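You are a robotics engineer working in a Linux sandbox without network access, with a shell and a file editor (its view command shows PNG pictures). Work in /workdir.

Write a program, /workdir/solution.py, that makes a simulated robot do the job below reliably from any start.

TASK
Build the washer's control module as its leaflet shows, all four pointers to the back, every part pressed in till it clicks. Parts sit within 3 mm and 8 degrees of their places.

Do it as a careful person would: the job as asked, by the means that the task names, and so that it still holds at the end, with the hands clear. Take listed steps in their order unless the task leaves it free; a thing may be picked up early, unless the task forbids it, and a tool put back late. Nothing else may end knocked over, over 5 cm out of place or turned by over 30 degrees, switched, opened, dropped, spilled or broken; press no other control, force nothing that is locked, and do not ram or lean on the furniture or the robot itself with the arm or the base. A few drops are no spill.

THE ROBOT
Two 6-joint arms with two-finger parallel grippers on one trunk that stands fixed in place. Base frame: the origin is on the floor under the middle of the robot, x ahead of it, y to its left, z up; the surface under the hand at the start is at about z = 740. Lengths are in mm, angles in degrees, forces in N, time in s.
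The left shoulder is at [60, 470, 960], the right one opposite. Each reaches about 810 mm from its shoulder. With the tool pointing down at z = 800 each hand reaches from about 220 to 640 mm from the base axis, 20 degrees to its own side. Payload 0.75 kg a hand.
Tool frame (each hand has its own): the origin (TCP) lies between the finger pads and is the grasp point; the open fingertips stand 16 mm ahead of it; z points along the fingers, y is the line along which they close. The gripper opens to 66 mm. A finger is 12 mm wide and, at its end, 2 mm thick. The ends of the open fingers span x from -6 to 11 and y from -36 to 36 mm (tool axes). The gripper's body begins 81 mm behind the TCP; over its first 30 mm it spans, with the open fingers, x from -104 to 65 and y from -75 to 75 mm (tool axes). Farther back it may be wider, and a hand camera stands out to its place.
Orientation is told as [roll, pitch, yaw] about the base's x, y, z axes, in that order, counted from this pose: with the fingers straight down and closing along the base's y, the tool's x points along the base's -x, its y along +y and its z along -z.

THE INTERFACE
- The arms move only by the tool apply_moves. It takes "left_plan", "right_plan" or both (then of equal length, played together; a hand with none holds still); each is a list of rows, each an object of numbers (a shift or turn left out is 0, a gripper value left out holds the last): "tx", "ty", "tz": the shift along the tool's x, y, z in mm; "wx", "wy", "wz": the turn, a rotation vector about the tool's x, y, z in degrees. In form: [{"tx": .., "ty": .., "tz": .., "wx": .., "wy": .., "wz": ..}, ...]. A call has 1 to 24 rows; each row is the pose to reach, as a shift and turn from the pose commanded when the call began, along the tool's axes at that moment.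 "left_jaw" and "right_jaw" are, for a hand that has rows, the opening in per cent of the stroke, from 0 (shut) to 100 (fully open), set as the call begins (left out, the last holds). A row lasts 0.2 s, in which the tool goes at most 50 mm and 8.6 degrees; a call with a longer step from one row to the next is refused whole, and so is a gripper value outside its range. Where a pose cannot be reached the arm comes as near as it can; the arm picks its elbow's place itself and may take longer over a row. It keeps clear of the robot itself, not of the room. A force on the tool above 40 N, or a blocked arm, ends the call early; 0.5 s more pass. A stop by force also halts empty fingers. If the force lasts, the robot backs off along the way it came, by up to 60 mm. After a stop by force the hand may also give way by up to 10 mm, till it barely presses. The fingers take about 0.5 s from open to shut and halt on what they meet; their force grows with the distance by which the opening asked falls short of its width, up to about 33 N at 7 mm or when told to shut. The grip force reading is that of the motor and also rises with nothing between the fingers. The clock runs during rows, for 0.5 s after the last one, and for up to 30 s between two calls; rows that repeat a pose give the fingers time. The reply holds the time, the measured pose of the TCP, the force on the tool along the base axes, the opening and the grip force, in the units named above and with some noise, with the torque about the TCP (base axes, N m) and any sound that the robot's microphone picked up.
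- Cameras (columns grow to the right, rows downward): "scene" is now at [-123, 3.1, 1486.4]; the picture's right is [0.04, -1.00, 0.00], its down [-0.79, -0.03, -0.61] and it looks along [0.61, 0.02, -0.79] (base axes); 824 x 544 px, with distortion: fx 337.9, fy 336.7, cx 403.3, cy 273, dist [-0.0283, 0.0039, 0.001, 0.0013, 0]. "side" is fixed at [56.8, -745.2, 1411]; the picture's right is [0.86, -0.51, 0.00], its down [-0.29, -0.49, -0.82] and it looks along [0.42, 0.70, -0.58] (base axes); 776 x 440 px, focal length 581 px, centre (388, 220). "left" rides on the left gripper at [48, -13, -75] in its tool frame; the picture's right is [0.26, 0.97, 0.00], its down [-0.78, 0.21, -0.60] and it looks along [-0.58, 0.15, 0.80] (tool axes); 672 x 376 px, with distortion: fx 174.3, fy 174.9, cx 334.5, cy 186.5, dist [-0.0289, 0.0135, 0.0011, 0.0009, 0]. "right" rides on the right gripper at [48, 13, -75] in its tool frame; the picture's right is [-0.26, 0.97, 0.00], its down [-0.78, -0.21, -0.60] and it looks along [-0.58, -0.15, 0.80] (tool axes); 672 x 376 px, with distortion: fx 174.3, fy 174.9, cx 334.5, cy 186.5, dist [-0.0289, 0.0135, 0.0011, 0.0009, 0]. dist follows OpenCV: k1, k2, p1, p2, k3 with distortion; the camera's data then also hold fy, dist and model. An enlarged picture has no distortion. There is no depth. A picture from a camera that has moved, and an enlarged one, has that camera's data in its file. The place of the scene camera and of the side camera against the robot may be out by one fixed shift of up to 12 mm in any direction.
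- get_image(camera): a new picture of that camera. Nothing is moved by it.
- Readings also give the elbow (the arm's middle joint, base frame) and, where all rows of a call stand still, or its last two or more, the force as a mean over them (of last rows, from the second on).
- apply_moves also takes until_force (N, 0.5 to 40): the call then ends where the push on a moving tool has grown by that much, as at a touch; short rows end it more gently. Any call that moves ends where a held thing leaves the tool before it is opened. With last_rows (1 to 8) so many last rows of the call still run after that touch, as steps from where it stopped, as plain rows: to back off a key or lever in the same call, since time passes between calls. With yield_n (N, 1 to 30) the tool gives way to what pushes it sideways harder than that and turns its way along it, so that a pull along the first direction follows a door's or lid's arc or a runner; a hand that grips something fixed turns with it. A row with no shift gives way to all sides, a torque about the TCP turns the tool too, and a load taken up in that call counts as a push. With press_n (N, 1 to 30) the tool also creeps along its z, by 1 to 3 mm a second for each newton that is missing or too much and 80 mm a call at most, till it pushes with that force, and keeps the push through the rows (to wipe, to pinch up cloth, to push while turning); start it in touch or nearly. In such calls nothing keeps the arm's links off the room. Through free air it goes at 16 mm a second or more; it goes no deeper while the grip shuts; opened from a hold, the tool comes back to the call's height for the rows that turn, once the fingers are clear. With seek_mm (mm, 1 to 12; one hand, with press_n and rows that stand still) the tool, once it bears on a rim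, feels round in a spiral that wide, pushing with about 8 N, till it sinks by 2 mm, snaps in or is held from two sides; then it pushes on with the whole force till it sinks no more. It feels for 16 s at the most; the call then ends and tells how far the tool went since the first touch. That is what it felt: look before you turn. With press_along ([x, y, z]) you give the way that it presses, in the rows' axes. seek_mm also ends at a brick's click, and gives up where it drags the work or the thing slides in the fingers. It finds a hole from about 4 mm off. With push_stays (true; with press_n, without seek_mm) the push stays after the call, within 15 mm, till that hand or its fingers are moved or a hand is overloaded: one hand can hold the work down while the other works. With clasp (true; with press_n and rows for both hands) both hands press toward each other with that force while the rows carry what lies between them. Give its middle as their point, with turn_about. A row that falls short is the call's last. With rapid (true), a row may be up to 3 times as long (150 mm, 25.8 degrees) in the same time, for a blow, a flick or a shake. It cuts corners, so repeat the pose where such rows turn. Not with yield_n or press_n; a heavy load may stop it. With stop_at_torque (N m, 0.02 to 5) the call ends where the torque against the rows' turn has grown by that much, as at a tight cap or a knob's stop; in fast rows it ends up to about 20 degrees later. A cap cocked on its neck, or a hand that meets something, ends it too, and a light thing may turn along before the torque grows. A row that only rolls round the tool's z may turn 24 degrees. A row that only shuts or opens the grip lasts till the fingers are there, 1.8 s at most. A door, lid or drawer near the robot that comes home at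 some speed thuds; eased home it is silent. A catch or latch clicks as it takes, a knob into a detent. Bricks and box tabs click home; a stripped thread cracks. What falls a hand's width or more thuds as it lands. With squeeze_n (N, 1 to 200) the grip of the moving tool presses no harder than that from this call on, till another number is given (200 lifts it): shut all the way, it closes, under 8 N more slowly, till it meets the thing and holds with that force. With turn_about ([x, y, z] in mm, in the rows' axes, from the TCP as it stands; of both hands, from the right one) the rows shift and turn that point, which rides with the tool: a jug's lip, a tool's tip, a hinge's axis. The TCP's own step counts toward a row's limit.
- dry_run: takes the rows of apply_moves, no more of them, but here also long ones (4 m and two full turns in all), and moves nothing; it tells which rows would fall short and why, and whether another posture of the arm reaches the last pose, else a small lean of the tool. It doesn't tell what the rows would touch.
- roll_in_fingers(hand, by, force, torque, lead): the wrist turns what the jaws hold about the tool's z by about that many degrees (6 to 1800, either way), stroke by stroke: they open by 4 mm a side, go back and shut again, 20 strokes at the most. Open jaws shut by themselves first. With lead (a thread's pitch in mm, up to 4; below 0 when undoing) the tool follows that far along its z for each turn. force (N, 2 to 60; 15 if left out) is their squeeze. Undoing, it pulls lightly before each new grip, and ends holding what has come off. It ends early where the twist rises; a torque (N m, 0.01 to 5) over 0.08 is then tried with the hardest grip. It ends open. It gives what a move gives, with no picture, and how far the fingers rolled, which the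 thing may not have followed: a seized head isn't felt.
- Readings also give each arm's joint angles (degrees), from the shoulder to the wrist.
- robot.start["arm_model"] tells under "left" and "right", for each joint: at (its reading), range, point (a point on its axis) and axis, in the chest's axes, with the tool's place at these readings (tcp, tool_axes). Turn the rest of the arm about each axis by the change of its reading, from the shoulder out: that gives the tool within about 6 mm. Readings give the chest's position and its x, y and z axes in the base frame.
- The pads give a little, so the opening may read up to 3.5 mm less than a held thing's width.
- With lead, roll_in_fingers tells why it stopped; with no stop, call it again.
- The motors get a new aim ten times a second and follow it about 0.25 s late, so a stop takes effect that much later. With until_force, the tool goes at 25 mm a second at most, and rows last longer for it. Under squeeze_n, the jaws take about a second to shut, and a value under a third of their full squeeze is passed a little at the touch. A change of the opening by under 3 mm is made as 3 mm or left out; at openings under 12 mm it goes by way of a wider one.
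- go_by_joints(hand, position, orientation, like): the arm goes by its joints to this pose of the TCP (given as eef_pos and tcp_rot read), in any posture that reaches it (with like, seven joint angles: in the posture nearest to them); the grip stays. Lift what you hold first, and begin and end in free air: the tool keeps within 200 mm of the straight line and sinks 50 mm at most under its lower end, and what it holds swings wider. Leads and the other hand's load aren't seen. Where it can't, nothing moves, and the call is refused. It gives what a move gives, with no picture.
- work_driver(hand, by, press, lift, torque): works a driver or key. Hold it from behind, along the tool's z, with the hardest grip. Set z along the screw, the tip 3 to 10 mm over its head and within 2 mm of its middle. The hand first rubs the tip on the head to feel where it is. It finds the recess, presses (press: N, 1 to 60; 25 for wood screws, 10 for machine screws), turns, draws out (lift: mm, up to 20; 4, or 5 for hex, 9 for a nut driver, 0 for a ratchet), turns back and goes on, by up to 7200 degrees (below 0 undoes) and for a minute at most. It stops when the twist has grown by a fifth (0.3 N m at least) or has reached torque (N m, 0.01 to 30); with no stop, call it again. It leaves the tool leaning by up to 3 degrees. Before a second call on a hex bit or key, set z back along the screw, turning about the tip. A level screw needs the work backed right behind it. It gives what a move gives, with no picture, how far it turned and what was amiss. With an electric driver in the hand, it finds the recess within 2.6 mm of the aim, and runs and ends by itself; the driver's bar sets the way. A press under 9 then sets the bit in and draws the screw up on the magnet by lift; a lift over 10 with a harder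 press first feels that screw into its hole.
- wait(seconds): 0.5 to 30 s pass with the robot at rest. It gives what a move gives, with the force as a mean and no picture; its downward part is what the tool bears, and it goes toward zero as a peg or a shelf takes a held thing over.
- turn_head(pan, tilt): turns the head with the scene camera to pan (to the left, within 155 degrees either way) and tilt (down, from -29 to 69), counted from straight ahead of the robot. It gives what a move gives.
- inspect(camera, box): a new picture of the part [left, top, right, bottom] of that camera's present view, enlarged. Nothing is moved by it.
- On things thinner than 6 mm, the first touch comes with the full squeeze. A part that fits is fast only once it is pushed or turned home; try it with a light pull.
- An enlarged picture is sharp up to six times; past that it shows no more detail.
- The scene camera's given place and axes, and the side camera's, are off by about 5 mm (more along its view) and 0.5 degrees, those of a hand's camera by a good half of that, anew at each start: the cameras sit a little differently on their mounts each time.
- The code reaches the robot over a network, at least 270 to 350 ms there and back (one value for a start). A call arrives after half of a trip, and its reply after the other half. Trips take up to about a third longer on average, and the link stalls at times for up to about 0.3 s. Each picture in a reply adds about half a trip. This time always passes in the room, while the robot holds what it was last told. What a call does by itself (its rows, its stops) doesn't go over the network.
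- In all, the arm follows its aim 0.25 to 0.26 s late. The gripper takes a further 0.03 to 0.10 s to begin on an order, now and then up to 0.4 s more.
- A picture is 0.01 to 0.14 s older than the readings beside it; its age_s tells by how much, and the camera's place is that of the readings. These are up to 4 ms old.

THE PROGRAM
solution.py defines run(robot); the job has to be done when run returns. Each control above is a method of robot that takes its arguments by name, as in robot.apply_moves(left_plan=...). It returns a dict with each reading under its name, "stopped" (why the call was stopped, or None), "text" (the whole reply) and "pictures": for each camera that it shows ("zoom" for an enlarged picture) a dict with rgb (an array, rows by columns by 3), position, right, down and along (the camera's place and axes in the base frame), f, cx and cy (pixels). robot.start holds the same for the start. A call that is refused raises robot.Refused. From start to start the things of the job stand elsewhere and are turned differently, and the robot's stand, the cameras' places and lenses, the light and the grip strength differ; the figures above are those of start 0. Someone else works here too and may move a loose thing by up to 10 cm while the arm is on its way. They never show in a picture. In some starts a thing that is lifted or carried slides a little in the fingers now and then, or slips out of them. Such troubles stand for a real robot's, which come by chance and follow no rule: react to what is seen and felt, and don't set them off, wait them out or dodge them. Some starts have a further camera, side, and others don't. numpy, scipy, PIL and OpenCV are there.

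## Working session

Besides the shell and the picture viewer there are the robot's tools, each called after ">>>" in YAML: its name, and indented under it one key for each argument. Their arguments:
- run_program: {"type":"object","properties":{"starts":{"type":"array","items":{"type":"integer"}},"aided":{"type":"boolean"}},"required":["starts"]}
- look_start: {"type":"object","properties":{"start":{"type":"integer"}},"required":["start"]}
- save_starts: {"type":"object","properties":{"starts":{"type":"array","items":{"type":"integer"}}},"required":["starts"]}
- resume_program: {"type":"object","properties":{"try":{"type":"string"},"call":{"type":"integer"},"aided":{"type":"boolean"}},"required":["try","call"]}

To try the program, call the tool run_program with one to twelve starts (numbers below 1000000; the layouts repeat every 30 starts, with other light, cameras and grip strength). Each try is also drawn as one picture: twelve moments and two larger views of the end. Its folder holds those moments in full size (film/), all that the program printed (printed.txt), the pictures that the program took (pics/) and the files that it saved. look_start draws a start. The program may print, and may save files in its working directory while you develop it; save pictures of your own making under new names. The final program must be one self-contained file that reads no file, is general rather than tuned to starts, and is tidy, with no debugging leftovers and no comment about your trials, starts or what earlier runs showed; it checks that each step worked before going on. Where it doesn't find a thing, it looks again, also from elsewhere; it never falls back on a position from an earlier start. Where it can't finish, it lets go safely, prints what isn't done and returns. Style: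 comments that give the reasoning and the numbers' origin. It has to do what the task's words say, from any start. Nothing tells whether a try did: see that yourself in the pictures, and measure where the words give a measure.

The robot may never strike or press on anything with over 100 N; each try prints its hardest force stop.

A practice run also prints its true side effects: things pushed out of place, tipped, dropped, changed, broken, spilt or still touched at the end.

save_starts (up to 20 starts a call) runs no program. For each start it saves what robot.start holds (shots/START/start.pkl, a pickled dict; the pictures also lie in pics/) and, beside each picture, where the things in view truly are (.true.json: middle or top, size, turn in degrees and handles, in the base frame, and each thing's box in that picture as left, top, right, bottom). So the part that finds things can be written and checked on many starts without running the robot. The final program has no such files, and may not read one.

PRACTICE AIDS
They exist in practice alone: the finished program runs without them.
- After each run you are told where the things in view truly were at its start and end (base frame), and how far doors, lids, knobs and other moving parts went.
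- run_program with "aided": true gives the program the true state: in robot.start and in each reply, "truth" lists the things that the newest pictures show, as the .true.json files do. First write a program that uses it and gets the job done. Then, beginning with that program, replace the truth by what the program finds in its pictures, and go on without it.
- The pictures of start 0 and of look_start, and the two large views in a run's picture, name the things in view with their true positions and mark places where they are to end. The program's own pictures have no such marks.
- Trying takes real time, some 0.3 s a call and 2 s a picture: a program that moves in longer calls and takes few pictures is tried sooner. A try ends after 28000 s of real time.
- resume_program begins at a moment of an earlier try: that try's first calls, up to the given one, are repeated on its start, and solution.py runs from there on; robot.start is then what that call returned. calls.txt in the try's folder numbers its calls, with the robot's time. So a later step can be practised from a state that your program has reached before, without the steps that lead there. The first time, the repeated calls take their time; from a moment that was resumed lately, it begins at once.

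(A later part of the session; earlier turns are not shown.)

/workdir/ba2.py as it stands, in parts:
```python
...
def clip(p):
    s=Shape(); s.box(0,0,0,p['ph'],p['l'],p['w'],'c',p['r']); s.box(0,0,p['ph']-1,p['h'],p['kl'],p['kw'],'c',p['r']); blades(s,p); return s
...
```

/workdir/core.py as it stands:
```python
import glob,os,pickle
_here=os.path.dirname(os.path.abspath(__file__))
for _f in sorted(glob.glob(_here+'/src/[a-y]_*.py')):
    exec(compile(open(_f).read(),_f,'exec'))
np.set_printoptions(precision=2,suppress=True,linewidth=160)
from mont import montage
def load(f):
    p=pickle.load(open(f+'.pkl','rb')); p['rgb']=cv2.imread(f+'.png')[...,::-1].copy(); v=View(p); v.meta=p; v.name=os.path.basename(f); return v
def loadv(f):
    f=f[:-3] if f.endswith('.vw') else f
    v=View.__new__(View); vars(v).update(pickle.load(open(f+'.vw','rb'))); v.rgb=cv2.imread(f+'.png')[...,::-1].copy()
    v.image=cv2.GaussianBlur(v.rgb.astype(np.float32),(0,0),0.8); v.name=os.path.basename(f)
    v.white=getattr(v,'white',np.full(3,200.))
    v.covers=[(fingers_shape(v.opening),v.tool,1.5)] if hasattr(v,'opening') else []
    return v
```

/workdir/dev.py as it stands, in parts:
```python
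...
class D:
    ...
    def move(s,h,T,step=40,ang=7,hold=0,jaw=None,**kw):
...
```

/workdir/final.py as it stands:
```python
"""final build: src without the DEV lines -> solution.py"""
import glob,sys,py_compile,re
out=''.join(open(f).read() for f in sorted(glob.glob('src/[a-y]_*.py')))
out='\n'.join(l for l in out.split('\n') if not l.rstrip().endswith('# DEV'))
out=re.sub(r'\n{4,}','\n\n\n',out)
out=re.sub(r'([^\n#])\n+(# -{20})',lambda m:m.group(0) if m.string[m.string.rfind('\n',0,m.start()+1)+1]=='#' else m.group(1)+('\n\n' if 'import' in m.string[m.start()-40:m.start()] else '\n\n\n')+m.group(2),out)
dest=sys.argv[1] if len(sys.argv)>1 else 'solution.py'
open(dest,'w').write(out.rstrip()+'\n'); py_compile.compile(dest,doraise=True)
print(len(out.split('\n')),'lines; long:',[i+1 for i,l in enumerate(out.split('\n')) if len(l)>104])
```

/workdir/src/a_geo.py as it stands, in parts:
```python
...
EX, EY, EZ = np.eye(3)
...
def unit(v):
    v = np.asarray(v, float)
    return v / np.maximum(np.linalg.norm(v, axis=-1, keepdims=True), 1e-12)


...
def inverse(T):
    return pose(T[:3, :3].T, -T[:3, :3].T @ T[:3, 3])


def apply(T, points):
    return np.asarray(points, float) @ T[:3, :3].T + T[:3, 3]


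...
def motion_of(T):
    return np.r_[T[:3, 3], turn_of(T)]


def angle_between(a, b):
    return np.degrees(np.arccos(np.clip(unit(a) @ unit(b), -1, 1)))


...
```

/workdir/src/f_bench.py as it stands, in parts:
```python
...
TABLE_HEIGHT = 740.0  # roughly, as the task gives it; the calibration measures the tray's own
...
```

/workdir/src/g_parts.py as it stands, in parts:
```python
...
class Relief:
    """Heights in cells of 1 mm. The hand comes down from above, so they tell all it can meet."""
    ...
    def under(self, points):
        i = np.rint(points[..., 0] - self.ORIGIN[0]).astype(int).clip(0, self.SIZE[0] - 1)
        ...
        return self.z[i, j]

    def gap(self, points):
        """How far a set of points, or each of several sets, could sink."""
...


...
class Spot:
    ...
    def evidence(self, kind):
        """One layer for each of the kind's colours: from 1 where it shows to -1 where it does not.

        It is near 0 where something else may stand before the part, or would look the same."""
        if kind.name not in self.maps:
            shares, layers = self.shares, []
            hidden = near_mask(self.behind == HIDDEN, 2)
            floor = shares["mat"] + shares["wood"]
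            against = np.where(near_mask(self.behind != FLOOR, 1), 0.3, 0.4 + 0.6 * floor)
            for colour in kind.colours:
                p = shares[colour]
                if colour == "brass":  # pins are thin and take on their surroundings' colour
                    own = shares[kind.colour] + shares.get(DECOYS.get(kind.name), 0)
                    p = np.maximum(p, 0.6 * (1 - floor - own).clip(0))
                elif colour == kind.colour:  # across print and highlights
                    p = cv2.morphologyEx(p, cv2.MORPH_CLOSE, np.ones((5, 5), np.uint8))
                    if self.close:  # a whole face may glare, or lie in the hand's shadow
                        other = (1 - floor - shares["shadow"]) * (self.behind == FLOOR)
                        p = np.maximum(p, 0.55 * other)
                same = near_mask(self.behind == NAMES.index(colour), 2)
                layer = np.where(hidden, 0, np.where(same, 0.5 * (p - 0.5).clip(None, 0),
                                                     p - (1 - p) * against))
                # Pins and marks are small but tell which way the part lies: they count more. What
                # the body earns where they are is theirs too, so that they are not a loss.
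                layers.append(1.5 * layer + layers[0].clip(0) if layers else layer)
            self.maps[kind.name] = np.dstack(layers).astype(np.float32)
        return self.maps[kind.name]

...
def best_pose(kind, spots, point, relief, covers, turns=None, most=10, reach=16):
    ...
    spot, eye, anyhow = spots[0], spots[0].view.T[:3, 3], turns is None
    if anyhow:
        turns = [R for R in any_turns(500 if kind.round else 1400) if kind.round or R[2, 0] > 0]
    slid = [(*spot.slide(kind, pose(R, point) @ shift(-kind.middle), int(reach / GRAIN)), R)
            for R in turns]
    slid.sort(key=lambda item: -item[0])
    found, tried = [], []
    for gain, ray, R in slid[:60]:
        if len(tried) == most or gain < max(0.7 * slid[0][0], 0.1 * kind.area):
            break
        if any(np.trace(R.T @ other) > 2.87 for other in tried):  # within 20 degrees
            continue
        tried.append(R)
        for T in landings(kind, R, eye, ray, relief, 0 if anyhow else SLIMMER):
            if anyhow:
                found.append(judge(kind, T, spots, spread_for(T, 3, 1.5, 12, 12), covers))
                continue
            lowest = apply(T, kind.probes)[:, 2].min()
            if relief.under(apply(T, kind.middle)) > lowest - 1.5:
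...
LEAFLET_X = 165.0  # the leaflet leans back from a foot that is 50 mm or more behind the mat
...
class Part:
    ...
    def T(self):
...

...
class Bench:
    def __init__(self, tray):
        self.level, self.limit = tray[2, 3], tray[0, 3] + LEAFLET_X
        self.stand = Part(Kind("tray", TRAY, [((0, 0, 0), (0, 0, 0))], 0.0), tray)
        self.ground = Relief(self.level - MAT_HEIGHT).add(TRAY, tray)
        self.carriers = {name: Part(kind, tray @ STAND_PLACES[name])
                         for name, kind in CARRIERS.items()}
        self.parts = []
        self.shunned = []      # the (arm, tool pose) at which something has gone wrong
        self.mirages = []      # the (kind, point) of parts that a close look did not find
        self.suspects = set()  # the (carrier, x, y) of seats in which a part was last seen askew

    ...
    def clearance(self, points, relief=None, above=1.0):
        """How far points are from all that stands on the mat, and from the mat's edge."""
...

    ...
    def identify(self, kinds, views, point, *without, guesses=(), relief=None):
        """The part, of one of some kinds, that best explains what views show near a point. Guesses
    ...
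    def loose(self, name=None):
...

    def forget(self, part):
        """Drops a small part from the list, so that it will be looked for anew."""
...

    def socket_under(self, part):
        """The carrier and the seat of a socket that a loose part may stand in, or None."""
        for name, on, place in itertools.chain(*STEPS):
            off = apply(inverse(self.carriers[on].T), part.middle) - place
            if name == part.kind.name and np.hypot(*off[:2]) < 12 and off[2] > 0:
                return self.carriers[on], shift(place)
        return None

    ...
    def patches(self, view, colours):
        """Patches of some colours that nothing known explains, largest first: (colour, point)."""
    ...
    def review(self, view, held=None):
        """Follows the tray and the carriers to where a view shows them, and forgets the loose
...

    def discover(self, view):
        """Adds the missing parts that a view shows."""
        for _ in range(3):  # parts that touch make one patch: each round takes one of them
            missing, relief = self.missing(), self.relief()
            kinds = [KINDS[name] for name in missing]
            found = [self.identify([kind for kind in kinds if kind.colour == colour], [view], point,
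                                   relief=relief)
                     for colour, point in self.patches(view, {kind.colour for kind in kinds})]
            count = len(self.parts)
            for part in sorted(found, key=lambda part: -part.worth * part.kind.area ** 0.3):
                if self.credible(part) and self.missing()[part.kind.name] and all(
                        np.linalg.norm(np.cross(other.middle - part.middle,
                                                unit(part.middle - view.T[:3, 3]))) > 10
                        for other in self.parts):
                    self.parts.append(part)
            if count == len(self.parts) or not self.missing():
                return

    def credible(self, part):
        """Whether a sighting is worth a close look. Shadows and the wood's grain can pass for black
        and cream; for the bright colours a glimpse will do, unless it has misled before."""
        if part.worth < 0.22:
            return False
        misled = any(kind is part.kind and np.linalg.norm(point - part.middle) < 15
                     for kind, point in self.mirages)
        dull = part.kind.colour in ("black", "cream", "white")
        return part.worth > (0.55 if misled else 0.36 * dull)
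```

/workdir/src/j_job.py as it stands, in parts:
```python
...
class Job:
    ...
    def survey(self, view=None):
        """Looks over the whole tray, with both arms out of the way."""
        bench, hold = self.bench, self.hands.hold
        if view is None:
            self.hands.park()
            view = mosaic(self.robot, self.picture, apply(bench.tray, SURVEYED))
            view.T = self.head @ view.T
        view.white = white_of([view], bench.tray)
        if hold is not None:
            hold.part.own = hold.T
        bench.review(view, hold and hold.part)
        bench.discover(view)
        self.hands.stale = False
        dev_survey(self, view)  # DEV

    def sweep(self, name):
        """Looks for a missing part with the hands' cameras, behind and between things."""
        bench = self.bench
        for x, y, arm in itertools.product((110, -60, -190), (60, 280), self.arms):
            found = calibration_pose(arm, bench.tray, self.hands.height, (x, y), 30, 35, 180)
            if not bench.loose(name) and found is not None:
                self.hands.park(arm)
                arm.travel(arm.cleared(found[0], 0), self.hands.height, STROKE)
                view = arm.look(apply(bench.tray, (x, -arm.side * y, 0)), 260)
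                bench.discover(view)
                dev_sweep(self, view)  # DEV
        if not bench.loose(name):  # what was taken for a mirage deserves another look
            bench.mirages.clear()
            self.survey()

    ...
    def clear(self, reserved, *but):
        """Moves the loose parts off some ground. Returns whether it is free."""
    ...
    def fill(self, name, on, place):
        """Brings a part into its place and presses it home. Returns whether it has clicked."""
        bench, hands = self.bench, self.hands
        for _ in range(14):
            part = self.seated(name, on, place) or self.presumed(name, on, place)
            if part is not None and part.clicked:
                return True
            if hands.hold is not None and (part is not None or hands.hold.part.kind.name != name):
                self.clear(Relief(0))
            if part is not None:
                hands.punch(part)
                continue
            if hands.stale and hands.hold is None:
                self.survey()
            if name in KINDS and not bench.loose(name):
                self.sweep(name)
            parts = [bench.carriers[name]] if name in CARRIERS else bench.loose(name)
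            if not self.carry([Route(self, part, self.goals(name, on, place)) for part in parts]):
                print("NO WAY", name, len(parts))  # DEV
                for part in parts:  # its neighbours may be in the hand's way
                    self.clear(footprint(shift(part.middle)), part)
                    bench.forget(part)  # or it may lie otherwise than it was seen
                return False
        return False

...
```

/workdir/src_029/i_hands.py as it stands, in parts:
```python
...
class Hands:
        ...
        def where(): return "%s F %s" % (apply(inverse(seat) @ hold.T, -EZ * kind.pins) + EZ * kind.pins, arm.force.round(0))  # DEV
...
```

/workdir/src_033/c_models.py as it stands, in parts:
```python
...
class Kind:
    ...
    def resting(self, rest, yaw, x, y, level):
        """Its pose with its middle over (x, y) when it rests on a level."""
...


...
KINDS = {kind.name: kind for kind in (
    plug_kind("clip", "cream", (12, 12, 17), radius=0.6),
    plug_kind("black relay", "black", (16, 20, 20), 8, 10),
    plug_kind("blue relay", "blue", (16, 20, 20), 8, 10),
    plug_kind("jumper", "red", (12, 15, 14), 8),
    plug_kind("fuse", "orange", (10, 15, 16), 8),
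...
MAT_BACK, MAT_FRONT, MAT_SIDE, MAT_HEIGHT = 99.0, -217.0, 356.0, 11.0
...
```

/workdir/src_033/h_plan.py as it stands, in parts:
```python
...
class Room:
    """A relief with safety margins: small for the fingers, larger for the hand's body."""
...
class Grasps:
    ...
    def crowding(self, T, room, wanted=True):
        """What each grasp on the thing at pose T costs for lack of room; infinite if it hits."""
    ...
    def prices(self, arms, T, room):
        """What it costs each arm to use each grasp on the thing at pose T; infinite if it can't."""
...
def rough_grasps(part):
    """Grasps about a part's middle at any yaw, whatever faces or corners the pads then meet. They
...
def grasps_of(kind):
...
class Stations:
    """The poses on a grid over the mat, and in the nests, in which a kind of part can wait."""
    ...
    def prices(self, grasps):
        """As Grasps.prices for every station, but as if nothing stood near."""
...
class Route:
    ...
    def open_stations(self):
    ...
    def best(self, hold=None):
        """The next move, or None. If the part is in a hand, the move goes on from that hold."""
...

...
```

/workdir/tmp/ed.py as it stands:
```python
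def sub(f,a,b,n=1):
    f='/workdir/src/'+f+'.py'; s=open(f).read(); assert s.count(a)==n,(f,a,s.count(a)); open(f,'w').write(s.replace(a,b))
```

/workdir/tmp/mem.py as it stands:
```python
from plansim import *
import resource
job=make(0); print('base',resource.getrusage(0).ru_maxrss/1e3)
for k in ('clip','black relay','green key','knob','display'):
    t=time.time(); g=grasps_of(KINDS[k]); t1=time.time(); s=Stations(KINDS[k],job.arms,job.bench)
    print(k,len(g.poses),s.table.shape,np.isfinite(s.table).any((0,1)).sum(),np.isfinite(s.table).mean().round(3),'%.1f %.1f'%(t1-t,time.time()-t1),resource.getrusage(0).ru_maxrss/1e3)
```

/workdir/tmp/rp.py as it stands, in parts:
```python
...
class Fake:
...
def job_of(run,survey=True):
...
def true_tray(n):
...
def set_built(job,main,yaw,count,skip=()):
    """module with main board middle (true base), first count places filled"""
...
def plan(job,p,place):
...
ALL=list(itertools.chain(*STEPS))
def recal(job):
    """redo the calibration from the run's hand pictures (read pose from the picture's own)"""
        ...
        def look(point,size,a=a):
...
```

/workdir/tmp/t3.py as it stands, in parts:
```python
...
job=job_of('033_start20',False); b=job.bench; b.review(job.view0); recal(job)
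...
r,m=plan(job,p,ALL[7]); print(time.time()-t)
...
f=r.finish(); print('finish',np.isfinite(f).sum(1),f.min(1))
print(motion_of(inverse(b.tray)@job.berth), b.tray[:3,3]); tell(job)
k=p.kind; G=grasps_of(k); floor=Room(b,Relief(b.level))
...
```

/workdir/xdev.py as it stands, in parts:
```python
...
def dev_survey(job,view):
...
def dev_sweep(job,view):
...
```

```bash
cd /workdir/tmp; cat > e1.py <<'E'
from ed import sub
# --- perception
sub('g_parts','''                    p = cv2.morphologyEx(p, cv2.MORPH_CLOSE, np.ones((5, 5), np.uint8))
''','''                    p = p + 0.7 * shares["cream"] * (colour == "white")  # in the wood's warm light
                    p = cv2.morphologyEx(p, cv2.MORPH_CLOSE, np.ones((5, 5), np.uint8))
''')
sub('g_parts','''        if len(tried) == most or gain < max(0.7 * slid[0][0], 0.1 * kind.area):
            break
''','''        if len(tried) == most or gain < (max(0.7 * slid[0][0], 0.1 * kind.area) if tried or anyhow
                                         else -0.1 * kind.area):  # half of it may be hidden
            break
''')
sub('g_parts','''                if 25 < area < 6000 and -262 < x < 230 and abs(y) < 480 \\
''','''                if 25 < area < 6000 and -262 < x < LEAFLET_X and abs(y) < 480 \\
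''')
s=open('/workdir/src/g_parts.py').read()
i=s.index('    def discover(self, view):')
s=s[:i]+'''    def discover(self, view):
        """Adds the missing parts that a view shows. Returns the sightings too weak for that."""
        for _ in range(3):  # parts that touch make one patch: each round takes one of them
            missing, relief = self.missing(), self.relief()
            kinds = [KINDS[name] for name in missing]
            found = [self.identify([kind for kind in kinds if kind.colour == colour], [view], point,
                                   relief=relief)
                     for colour, point in self.patches(view, {kind.colour for kind in kinds})]
            count, glimpses = len(self.parts), []
            for part in sorted(found, key=lambda part: -part.worth * part.kind.area ** 0.3):
                if part.worth > 0 and self.missing()[part.kind.name] and all(
                        np.linalg.norm(np.cross(other.middle - part.middle,
                                                unit(part.middle - view.T[:3, 3]))) > 10
                        for other in self.parts):
                    (self.parts if self.credible(part) else glimpses).append(part)
            if count == len(self.parts) or not self.missing():
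                break
        return glimpses

    def misled(self, part):
        """How often such a sighting has come to nothing."""
        return sum(kind is part.kind and np.linalg.norm(point - part.middle) < 15
                   for kind, point in self.mirages)

    def credible(self, part):
        """Whether a sighting is worth a close look. Shadows and the wood's grain can pass for black
        and cream; for the bright colours little will do, unless it has misled before."""
        dull = part.kind.colour in ("black", "cream", "white")
        return part.worth > (0.55 if self.misled(part) else 0.36 if dull else 0.22)
'''
open('/workdir/src/g_parts.py','w').write(s)
sub('g_parts','''        self.mirages = []      # the (kind, point) of parts that a close look did not find
''','''        self.mirages = []      # the (kind, point) of sightings that have come to nothing
''')
sub('g_parts','''    def socket_under(self, part):''','''    def dismiss(self, part):
        """Forgets a sighting that has come to nothing, and distrusts the next one like it."""
        self.forget(part)
        self.mirages.append((part.kind, part.middle))

    def socket_under(self, part):''')
sub('i_hands','''            bench.forget(part)
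            bench.mirages.append((kind, part.middle))
''','''            bench.dismiss(part)
''')
sub('j_job','''        """Looks over the whole tray, with both arms out of the way."""''','''        """Looks over the whole tray, with both arms out of the way. Returns the weak sightings."""''')
sub('j_job','''        bench.discover(view)
        self.hands.stale = False
        dev_survey(self, view)  # DEV
''','''        glimpses, self.hands.stale = bench.discover(view), False
        dev_survey(self, view)  # DEV
        return glimpses
''')
sub('j_job','''        bench = self.bench
        for x, y, arm in itertools.product((110, -60, -190), (60, 280), self.arms):''','''        bench, glimpses = self.bench, self.survey()
        for x, y, arm in itertools.product((110, -60, -190), (60, 280), self.arms):''')
sub('j_job','''                bench.discover(view)
                dev_sweep(self, view)  # DEV
        if not bench.loose(name):  # what was taken for a mirage deserves another look
            bench.mirages.clear()
            self.survey()
''','''                glimpses += bench.discover(view)
                dev_sweep(self, view)  # DEV
        glimpses = [part for part in glimpses if part.kind.name == name]
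        if glimpses and not bench.loose(name):  # it has to be somewhere: the likeliest place is tried
            bench.parts.append(max(glimpses, key=lambda part: part.worth - 0.2 * bench.misled(part)))
''')
sub('j_job','''                    bench.forget(part)  # or it may lie otherwise than it was seen
''','''                    bench.dismiss(part)  # or it may lie otherwise than it was seen
''')
E
python e1.py; cd ..; grep -n "forget\|dismiss" src/*.py; time python tmp/t2.py 2>&1 | grep -v "^follows"
```

```text
src/g_parts.py:413:    def forget(self, part):
src/g_parts.py:417:    def dismiss(self, part):
src/g_parts.py:419:        self.forget(part)
src/g_parts.py:466:        """Follows the tray and the carriers to where a view shows them, and forgets the loose
src/g_parts.py:480:                    print("forgets", part.kind.name, worth / part.kind.area, shown)  # DEV
src/g_parts.py:481:                    self.forget(part)
src/i_hands.py:189:            bench.dismiss(part)
src/i_hands.py:270:            self.bench.forget(part)
src/i_hands.py:319:                bench.forget(hold.part)  # how it has come to lie has to be seen anew
src/i_hands.py:501:            bench.forget(part)
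src/j_job.py:358:                    bench.dismiss(part)  # or it may lie otherwise than it was seen
033_start21 tray [-133. -382.   -2.]
  patch [-137. -384.    8.] 0.59 (array([ 0.23, -0.33,  0.63]), 0)
  patch [-104.  -97.    8.] -0.08 (array([ 24.51, 295.55,  34.44]), 90)
  knob        [-133. -382.   -1.] tilt 0 worth 0.59
  missing {}
  plan knob starts [ 0 65] ends [ 25 259] best ('1.5', 'right', True) rough 5.3
 sweep poses [True, True, True, True, True, True, False, False, True, True, True, True]
 hand 951 left aim [84. 69.  0.]
  missing {'knob': 1}
 hand 957 right aim [ 83. -66.   0.]
  missing {'knob': 1}
 hand 969 left aim [83. 69.  0.]
  missing {'knob': 1}
 hand 975 right aim [ 75. -69.   0.]
  missing {'knob': 1}
033_start27 tray [ -16. -381.   -2.]
  patch [ -20. -382.    8.] 0.69 (array([ 0.38, -0.33,  0.65]), 0)
  patch [-158.  -89.    8.] -inf False
  patch [-65. -74.   8.] -inf False
  knob        [ -16. -381.   -1.] tilt 0 worth 0.69
  missing {}
  plan knob starts [ 0 45] ends [110  51] best ('9.1', 'right', False) rough 5.3
 sweep poses [True, True, True, True, False, True, True, True, False, True, True, True]
 hand 1640 left aim [79. 69.  0.]
  missing {'knob': 1}
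033_start28 tray [111.  -8.  -1.]
  patch [104. -10.   8.] 0.76 (array([-0.29, -0.47,  0.79]), 90)
  patch [-70. -31.   8.] -0.04 (array([-185.19,  -16.9 ,   33.77]), 90)
  knob        [111.  -8.  -0.] tilt 90 worth 0.76
  missing {}
  plan knob starts [0 0] ends [157  78] best None rough 11.0
 sweep poses [True, True, True, True, True, True, True, False, True, True, False, True]
 hand 1267 left aim [77. 71.  0.]
  knob        [106.  -2.  10.] tilt 89 worth 0.68
  missing {}
 hand 1273 right aim [ 74. -70.   0.]
  knob        [106. -13.  10.] tilt 90 worth 0.79
  missing {}
 hand 1280 left aim [ 79. 290.   0.]
  missing {'knob': 1}
 hand 1284 right aim [  80. -289.    0.]
  knob        [105. -27.  10.] tilt 89 worth 0.66
  missing {}
 hand 1295 left aim [77. 71.  0.]
  knob        [106.  -2.  10.] tilt 87 worth 0.68
  missing {}
 hand 1301 right aim [ 80. -69.   0.]
  knob        [111.  -8.  -0.] tilt 90 worth 0.79
  missing {}
real	0m37.996s
user	0m37.313s
sys	0m0.704s
```

```bash
cd /workdir/tmp; cat > e2.py <<'E'
from ed import sub
sub('g_parts','''                # What is rare has to explain more: lying on top of something, tilted or upside
                # down, or a knob that doesn't stand.
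                rarity = 0.07 * (lowest > TABLE_HEIGHT + MAT_HEIGHT + 3) \\
''','''                # What is rare has to explain more: lying on top of something or over an edge,
                # tilted or upside down, or a knob that doesn't stand.
                rarity = 0.07 * (lowest > TABLE_HEIGHT + MAT_HEIGHT + 3) \\
                    + 0.15 * (relief.under(apply(T, kind.middle)) < lowest - 5) \\
''')
sub('h_plan','''    """The poses on a grid over the mat, and in the nests, in which a kind of part can wait."""

    def __init__(self, kind, arms, bench):
''','''    """The poses in which a kind of part can wait: on a grid, at some more spots and in the nests."""

    def __init__(self, kind, arms, bench, more=()):
''')
sub('h_plan','''        spots = spots[bench.clearance(spots) > 18]
''','''        spots = [*spots[bench.clearance(spots) > 18], *more]
''')
sub('h_plan','''        self.stations = None

    def at_goals''','''        self.stations, self.thorough = None, False

    def at_goals''')
sub('h_plan','''        self.stations = stations = self.job.stations(self.part.kind)
        self.table = stations.table.copy()
        bench, kind = self.job.bench, self.part.kind
        spots = stations.poses[:, :3, :3] @ kind.middle + stations.poses[:, :3, 3]
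        relief = self.room.relief if self.reserved is None \\
            else Relief(np.maximum(self.room.relief.z, self.reserved.z))
        air = bench.clearance(spots, relief) - kind.radius
''','''        bench, kind = self.job.bench, self.part.kind
        relief = self.room.relief if self.reserved is None \\
            else Relief(np.maximum(self.room.relief.z, self.reserved.z))
        if self.thorough:  # the module covers most of the ground that both arms reach
            spots = apply(bench.tray, [(x, y, 0) for x in range(-200, 50, 16)
                                       for y in range(-200, 201, 16)])
            air = bench.clearance(spots, relief) - kind.radius
            stations = Stations(kind, self.arms, bench, spots[air > 4])
        else:
            stations = self.job.stations(kind)
        self.stations, self.table = stations, stations.table.copy()
        spots = stations.poses[:, :3, :3] @ kind.middle + stations.poses[:, :3, 3]
        air = bench.clearance(spots, relief) - kind.radius
''')
sub('h_plan','''        self.extra = np.where(air > 10, stations.extra + (30 - air).clip(0) / 10, np.inf)
        self.extra[stations.flat:][air[stations.flat:] < 20] = np.inf
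''','''        self.extra = np.where(air > (4 if self.thorough else 10),
                              stations.extra + (30 - air).clip(0) / 10, np.inf)
        self.extra[stations.flat:][air[stations.flat:] < 20] = np.inf
        if self.thorough:  # in such tight places, the neighbours decide what can be handed over
            for t in np.flatnonzero(np.isfinite(self.table).any(2).all(1) & np.isfinite(self.extra)):
                self.table[t] += self.grasps.crowding(stations.poses[t], self.room,
                                                      np.isfinite(self.table[t]).any(0)) / 2
''')
sub('h_plan','''        return move if np.isfinite(move.cost) else None
''','''        if np.isfinite(move.cost) or self.stations is None or self.thorough:
            return move if np.isfinite(move.cost) else None
        self.thorough = True
        self.open_stations()
        return self.best(hold)
''')
E
python e2.py; cd ..; python - <<'E'
s=open('tmp/t3.py').read(); s=s[:s.index("print(motion_of(inverse(b.tray)@job.berth)")]
s+='''
import resource
for step in range(4):
    if not m or m.target.holder is not None and m.target.holder is not b.stand: break
    print('->',m.arm.name,apply(inverse(b.tray)@m.target.T,p.kind.middle).round(),m.target.T[2,:3].round(1),r.thorough,len(r.stations.targets)); p.own=m.target.T
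    t=time.time(); r,m=plan(job,p,ALL[7]); print(time.time()-t)
print(resource.getrusage(0).ru_maxrss/1e3)
'''
open('tmp/t3.py','w').write(s)
E
time python tmp/t3.py 2>&1 | grep -v "^follows" | cut -c1-400
```

```text
  plan fuse starts [51  0] ends [  0 194] best ('24.2', 'left', False) rough 3.8
6.412135362625122
both arms 353 Counter({(-195.0, -90.0): 16, (-195.0, -45.0): 16, (-195.0, -0.0): 16, (-195.0, 45.0): 16, (-184.0, -120.0): 12, (-195.0, -135.0): 8, (-195.0, 90.0): 8, (-195.0, 135.0): 8, (-157.0, -135.0): 8, (-184.0, -152.0): 8, (-184.0, -136.0): 8, (-184.0, 88.0): 8, (-184.0, 104.0): 8, (-184.0, 120.0): 8, (-184.0, 136.0): 8, (-184.0, 152.0): 8, (-184.0, 168.0): 8, (-168.0, -152.0): 8, (-168.0, -
finish [523 529] [10.47  0.03]
-> left [-184.  136.    5.] [1. 0. 0.] True 3566
  plan fuse starts [76 20] ends [  0 194] best ('15.2', 'right', True) rough 3.8
0.7356648445129395
-> right [-114. -205.   17.] [0. 0. 1.] False 1438
  plan fuse starts [  0 349] ends [  0 194] best ('0.7', 'right', True) rough 2.5
0.6151089668273926
421.86
real	0m11.004s
user	0m10.795s
sys	0m0.370s
```

```bash
cd /workdir/tmp; cat > e3.py <<'E'
from ed import sub
sub('h_plan','''                self.table[t] += self.grasps.crowding(stations.poses[t], self.room,
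                                                      np.isfinite(self.table[t]).any(0)) / 2
''','''                self.table[t] = self.grasps.prices(self.arms, stations.poses[t], self.room)
''')
sub('h_plan','''            for t in np.argsort(hopes)[:30]:''','''            for t in np.argsort(hopes)[:300 if self.thorough else 30]:''')
sub('i_hands','''                if top - hold.place(seat)[2] > enough and angle_between(hold.T[:3, 2], EZ) < 14:
                    return seat
''','''                # One that seems to be in may still hang beside its holes, and fall when let go. A
                # key takes so little force that it should have clicked: it is first pulled at.
                place, wary = hold.place(seat), "key" in kind.name and not hold.part.doubted
                if top - place[2] > enough and np.hypot(*place[:2]) < 4 and not wary \\
                        and angle_between(hold.T[:3, 2], EZ) < 14:
                    return seat
                hold.part.doubted = True
''')
sub('g_parts','''        self.sticks = False                  # whether it has been found to lift the module along
''','''        self.sticks = False                  # whether it has been found to lift the module along
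        self.doubted = False                 # whether it has gone deep without a click before
''')
E
python e3.py; cd ..; grep -c "" runs/033_start24/calls.txt; ls runs | tail -50 | tr '\n' ' '; grep -n "pressed False" -B8 runs/032_start*/printed.txt | grep -i "plan\|pressed" | head -5; sed -n 1,40p xdev.py
```

```text
1157
028_start10 028_start13 028_start18 028_start19 028_start3 028_start5 028_start6 028_start7 030_start11 030_start12 030_start14 030_start15 030_start16 030_start17 030_start2 030_start4 030_start8 030_start9 031_start30 031_start31 031_start33 031_start35 031_start36 031_start37 031_start38 031_start40 031_start41 031_start43 032_start32 032_start34 032_start39 032_start42 032_start44 032_start45 032_start46 032_start47 032_start48 032_start49 032_start62 032_start64 033_start20 033_start21 033_start22 033_start23 033_start24 033_start25 033_start26 033_start27 033_start28 033_start29 import pickle, time, os, re, json, glob
np.set_printoptions(precision=2,suppress=True,linewidth=200)
def save(view,name,**extra):
    cv2.imwrite(name+'.png',view.rgb[...,::-1])
    pickle.dump(dict({k:v for k,v in vars(view).items() if k not in('rgb','image','covers')},**extra),open(name+'.vw','wb'))
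T0,LIMIT=time.time(),4300
class Tap:
    """counts calls"""
    def __init__(self,robot,n=0): self.robot=robot; self.n=n; self.start=robot.start; self.Refused=robot.Refused; self.clock=0; self.truth={}; self.latest=[]
    def __getattr__(self,name):
        f=getattr(self.robot,name)
        def call(**k):
            if time.time()-T0>LIMIT: raise RuntimeError('out of real time')
            self.n+=1; r=f(**k); self.clock=r.get('clock',self.clock)
            if r.get('truth'): self.latest=r['truth'] if isinstance(r['truth'],list) else r['truth'].get('things',[])
            h=re.findall(r'heard[^\n]*',r.get('text',''))
            if h: print('      [%d %s] %s'%(self.n,name,h))
            return r
        return call
def start_number():
    m=re.search(r'start(\d+)',os.getcwd()); return int(m.group(1)) if m else -1
DEV=dict(job=None,shots=True)
def shot(view,label,*things):
    if not DEV['shots']: return
    im=None
    for shape,T in things: im=draw(view,shape,T,view.covers,im)
    n=DEV['job'].robot.n
    cv2.imwrite('s%04d_%s.jpg'%(n,label.replace(' ','_')),view.rgb[...,::-1] if im is None else im)
    print('      shot',n)
NM={'nylon clip':'clip','jumper plug':'jumper','plug-in fuse':'fuse','display module':'display','cycle dial':'dial','option knob':'knob'}
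def true_tray():
    if 'tray' not in DEV:
        try:
            T=[t for f in glob.glob('/workdir/shots/%d/pics/*.true.json'%(start_number()%30)) for t in json.load(open(f))['things']]
            mb=[t for t in T if t['name'].startswith('main')][0]['centre']; DEV['tray']=np.array([mb[0]-36,mb[1]-230,751.])
        except Exception: DEV['tray']=None
    return DEV['tray']
def truth_of(hands,kind,T):
    L=[t for t in DEV['job'].robot.latest if NM.get(t['name'],t['name'])==kind.name]
    if not L or true_tray() is None: return ''
```

```bash
cd /workdir; cat > tmp/t5.py <<'E'
from rp import *
print('tray',np.array([true_tray(n)[:2] for n in range(30)]).T.round())
job=job_of('033_start21',False); b=job.bench; b.review(job.view0); recal(job); set_built(job,(468,1),-90,4)
room=Room(b,b.relief()); rng=np.random.default_rng(0)
def flush(k,rest,yaw,x,y,way,level,gap=0.3):
    # slide from (x,y) along way until touching
    for s in np.arange(0,60,0.5):
        q=apply(b.tray,(x+way[0]*s,y+way[1]*s,0)); T=k.resting(rest,yaw,q[0],q[1],level)
        if room.relief.gap(apply(T,k.probes))<-0.6: break
        last=T
    return last
L=b.level
places={'out R':lambda:(rng.uniform(-200,90),-400,(0,1),L-11),'out L':lambda:(rng.uniform(-200,90),400,(0,-1),L-11),
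 'in R':lambda:(rng.choice([-190,-160,-20,80]),-332,(0,-1),L),'in L':lambda:(rng.choice([-190,-160,-20,80]),332,(0,1),L),
 'back mid':lambda:(130,rng.uniform(-100,100),(-1,0),L-11),'back side':lambda:(130,rng.choice([-1,1])*rng.uniform(100,340),(-1,0),L-11),
 'bar':lambda:(36,rng.choice([-1,1])*230,(0,rng.choice([-1,1])),L),'house back':lambda:(30,rng.uniform(-80,80),(-1,0),L),'house side':lambda:(rng.choice([-140,-30]),-125,(0,1),L)}
for pn,f in places.items():
    out=[]
    for name in ('clip','blue relay','fuse','display','green key','knob','dial'):
        k=KINDS[name]; c=r=n=0
        for i in range(6):
            rest=(0 if i<4 else 2) if k.round else rng.integers(len(k.rests))
            try: T=flush(k,rest,rng.uniform(0,360),*f())
            except UnboundLocalError: continue
            p=Part(k,T); n+=1
            if np.isfinite(grasps_of(k).prices(job.arms,T,room)).any(): c+=1
            elif np.isfinite(rough_grasps(p).prices(job.arms,T,room)).any(): r+=1
        out.append('%s %d+%d/%d'%(name,c,r,n))
    print('%-11s'%pn,', '.join(out),flush=True)
E
time python tmp/t5.py 2>&1 | grep -v "^follows" | cut -c1-400
```

```text
tray [[520. 620. 520. 520. 520. 620. 520. 570. 520. 520. 520. 520. 570. 520. 520. 520. 520. 520. 520. 520. 520. 520. 520. 570. 520. 570. 520. 620. 520. 520.]
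 [-30.  70.  70. 170. -30. 120.  70. -30.  70.  20. -80.  20.  70.  70.  70.  70. -30.  70.  70.  70.  20.  20. -30.  70.  70. -80. -30. 120.  70.  70.]]
out R       clip 5+1/6, blue relay 5+1/6, fuse 4+2/6, display 6+0/6, green key 5+1/6, knob 6+0/6, dial 5+1/6
out L       clip 5+1/6, blue relay 4+2/6, fuse 5+1/6, display 4+2/6, green key 4+2/6, knob 6+0/6, dial 4+2/6
in R        clip 6+0/6, blue relay 5+1/6, fuse 4+2/6, display 6+0/6, green key 4+2/6, knob 5+1/6, dial 6+0/6
in L        clip 4+2/6, blue relay 6+0/6, fuse 3+3/6, display 6+0/6, green key 3+3/6, knob 6+0/6, dial 6+0/6
back mid    clip 1+4/6, blue relay 1+5/6, fuse 1+4/6, display 1+5/6, green key 0+6/6, knob 2+4/6, dial 3+3/6
back side   clip 3+3/6, blue relay 4+2/6, fuse 0+6/6, display 5+1/6, green key 0+6/6, knob 4+2/6, dial 5+1/6
bar         clip 5+1/6, blue relay 6+0/6, fuse 6+0/6, display 6+0/6, green key 6+0/6, knob 6+0/6, dial 6+0/6
house back  clip 4+2/6, blue relay 2+4/6, fuse 3+3/6, display 1+5/6, green key 3+3/6, knob 5+1/6, dial 6+0/6
house side  clip 1+0/1, blue relay 0+0/0, fuse 1+1/2, display 0+0/0, green key 1+0/1, knob 0+0/0, dial 0+0/0
real	0m53.912s
user	0m53.674s
sys	0m0.382s
```

```bash
cd /workdir; cat > tmp/t6.py <<'E'
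from rp import *
NM={'nylon clip':'clip','jumper plug':'jumper','plug-in fuse':'fuse','display module':'display','cycle dial':'dial','option knob':'knob'}
for run in sys.argv[1:]:
    t=time.time()
    try: job=job_of(run)
    except Exception as e: print(run,'ERR',repr(e)); continue
    b=job.bench; n=job.robot.n
    T={(NM.get(t['name'],t['name']),*np.round(t['centre'])) for f in glob.glob('/workdir/shots/%d/pics/*.true.json'%(n%30)) for t in json.load(open(f))['things']}
    bad=[]
    for p in b.loose():
        q=apply(inverse(b.tray),p.middle)+true_tray(n); d=[np.linalg.norm(q-t[1:]) for t in T if t[0]==p.kind.name]
        if d and min(d)>6 or p.worth<0.6: bad.append((p.kind.name,round(min(d or [-1])),round(p.worth,2)))
    print(run,len(b.parts),dict(b.missing()),bad,'%.0fs'%(time.time()-t),flush=True)
E
(python tmp/t6.py 033_start2{0,1,2,3,4,5,6,7,8,9} 032_start3{2,4,9} 2>&1 | grep -v "^follows" > tmp/o1.txt &
python tmp/t6.py 032_start4{2,4,5,6,7,8,9} 031_start3{0,1,3,5,6} 2>&1 | grep -v "^follows" > tmp/o2.txt; wait); cat tmp/o1.txt tmp/o2.txt | cut -c1-250
```

```text
033_start20 15 {'fuse': 1} [] 22s
033_start21 16 {} [] 12s
033_start22 16 {} [('blue relay', 9, np.float64(0.88)), ('clip', 4, np.float64(0.56))] 16s
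033_start23 16 {} [('display', 20, np.float64(1.11))] 11s
033_start24 16 {} [] 31s
033_start25 16 {} [] 20s
033_start26 16 {} [] 14s
033_start27 16 {} [] 22s
033_start28 16 {} [] 24s
033_start29 16 {} [] 15s
032_start32 16 {} [] 9s
032_start34 16 {} [] 19s
032_start39 16 {} [] 18s
032_start42 16 {} [] 8s
032_start44 16 {} [('black relay', 13, np.float64(0.86)), ('fuse', 19, np.float64(0.93))] 38s
032_start45 16 {} [] 18s
032_start46 16 {} [] 26s
032_start47 16 {} [] 15s
032_start48 16 {} [('yellow key', -1, np.float64(0.52))] 14s
032_start49 16 {} [] 36s
031_start30 16 {} [('black relay', 7, np.float64(0.64))] 20s
031_start31 16 {} [] 10s
031_start33 16 {} [('black relay', 12, np.float64(0.8)), ('clip', 231, np.float64(0.39)), ('clip', 3, np.float64(0.38))] 53s
031_start35 16 {} [('blue key', -1, np.float64(0.56))] 16s
031_start36 16 {} [] 15s
```

```bash
cd /workdir; python final.py; awk 'length>104' solution.py | head; python -m pyflakes solution.py 2>/dev/null | head; rm -rf src_034; cp -r src src_034; cp solution.py tmp/final_034.py; wc -l solution.py
```

```text
2993 lines; long: []
2992 solution.py
```

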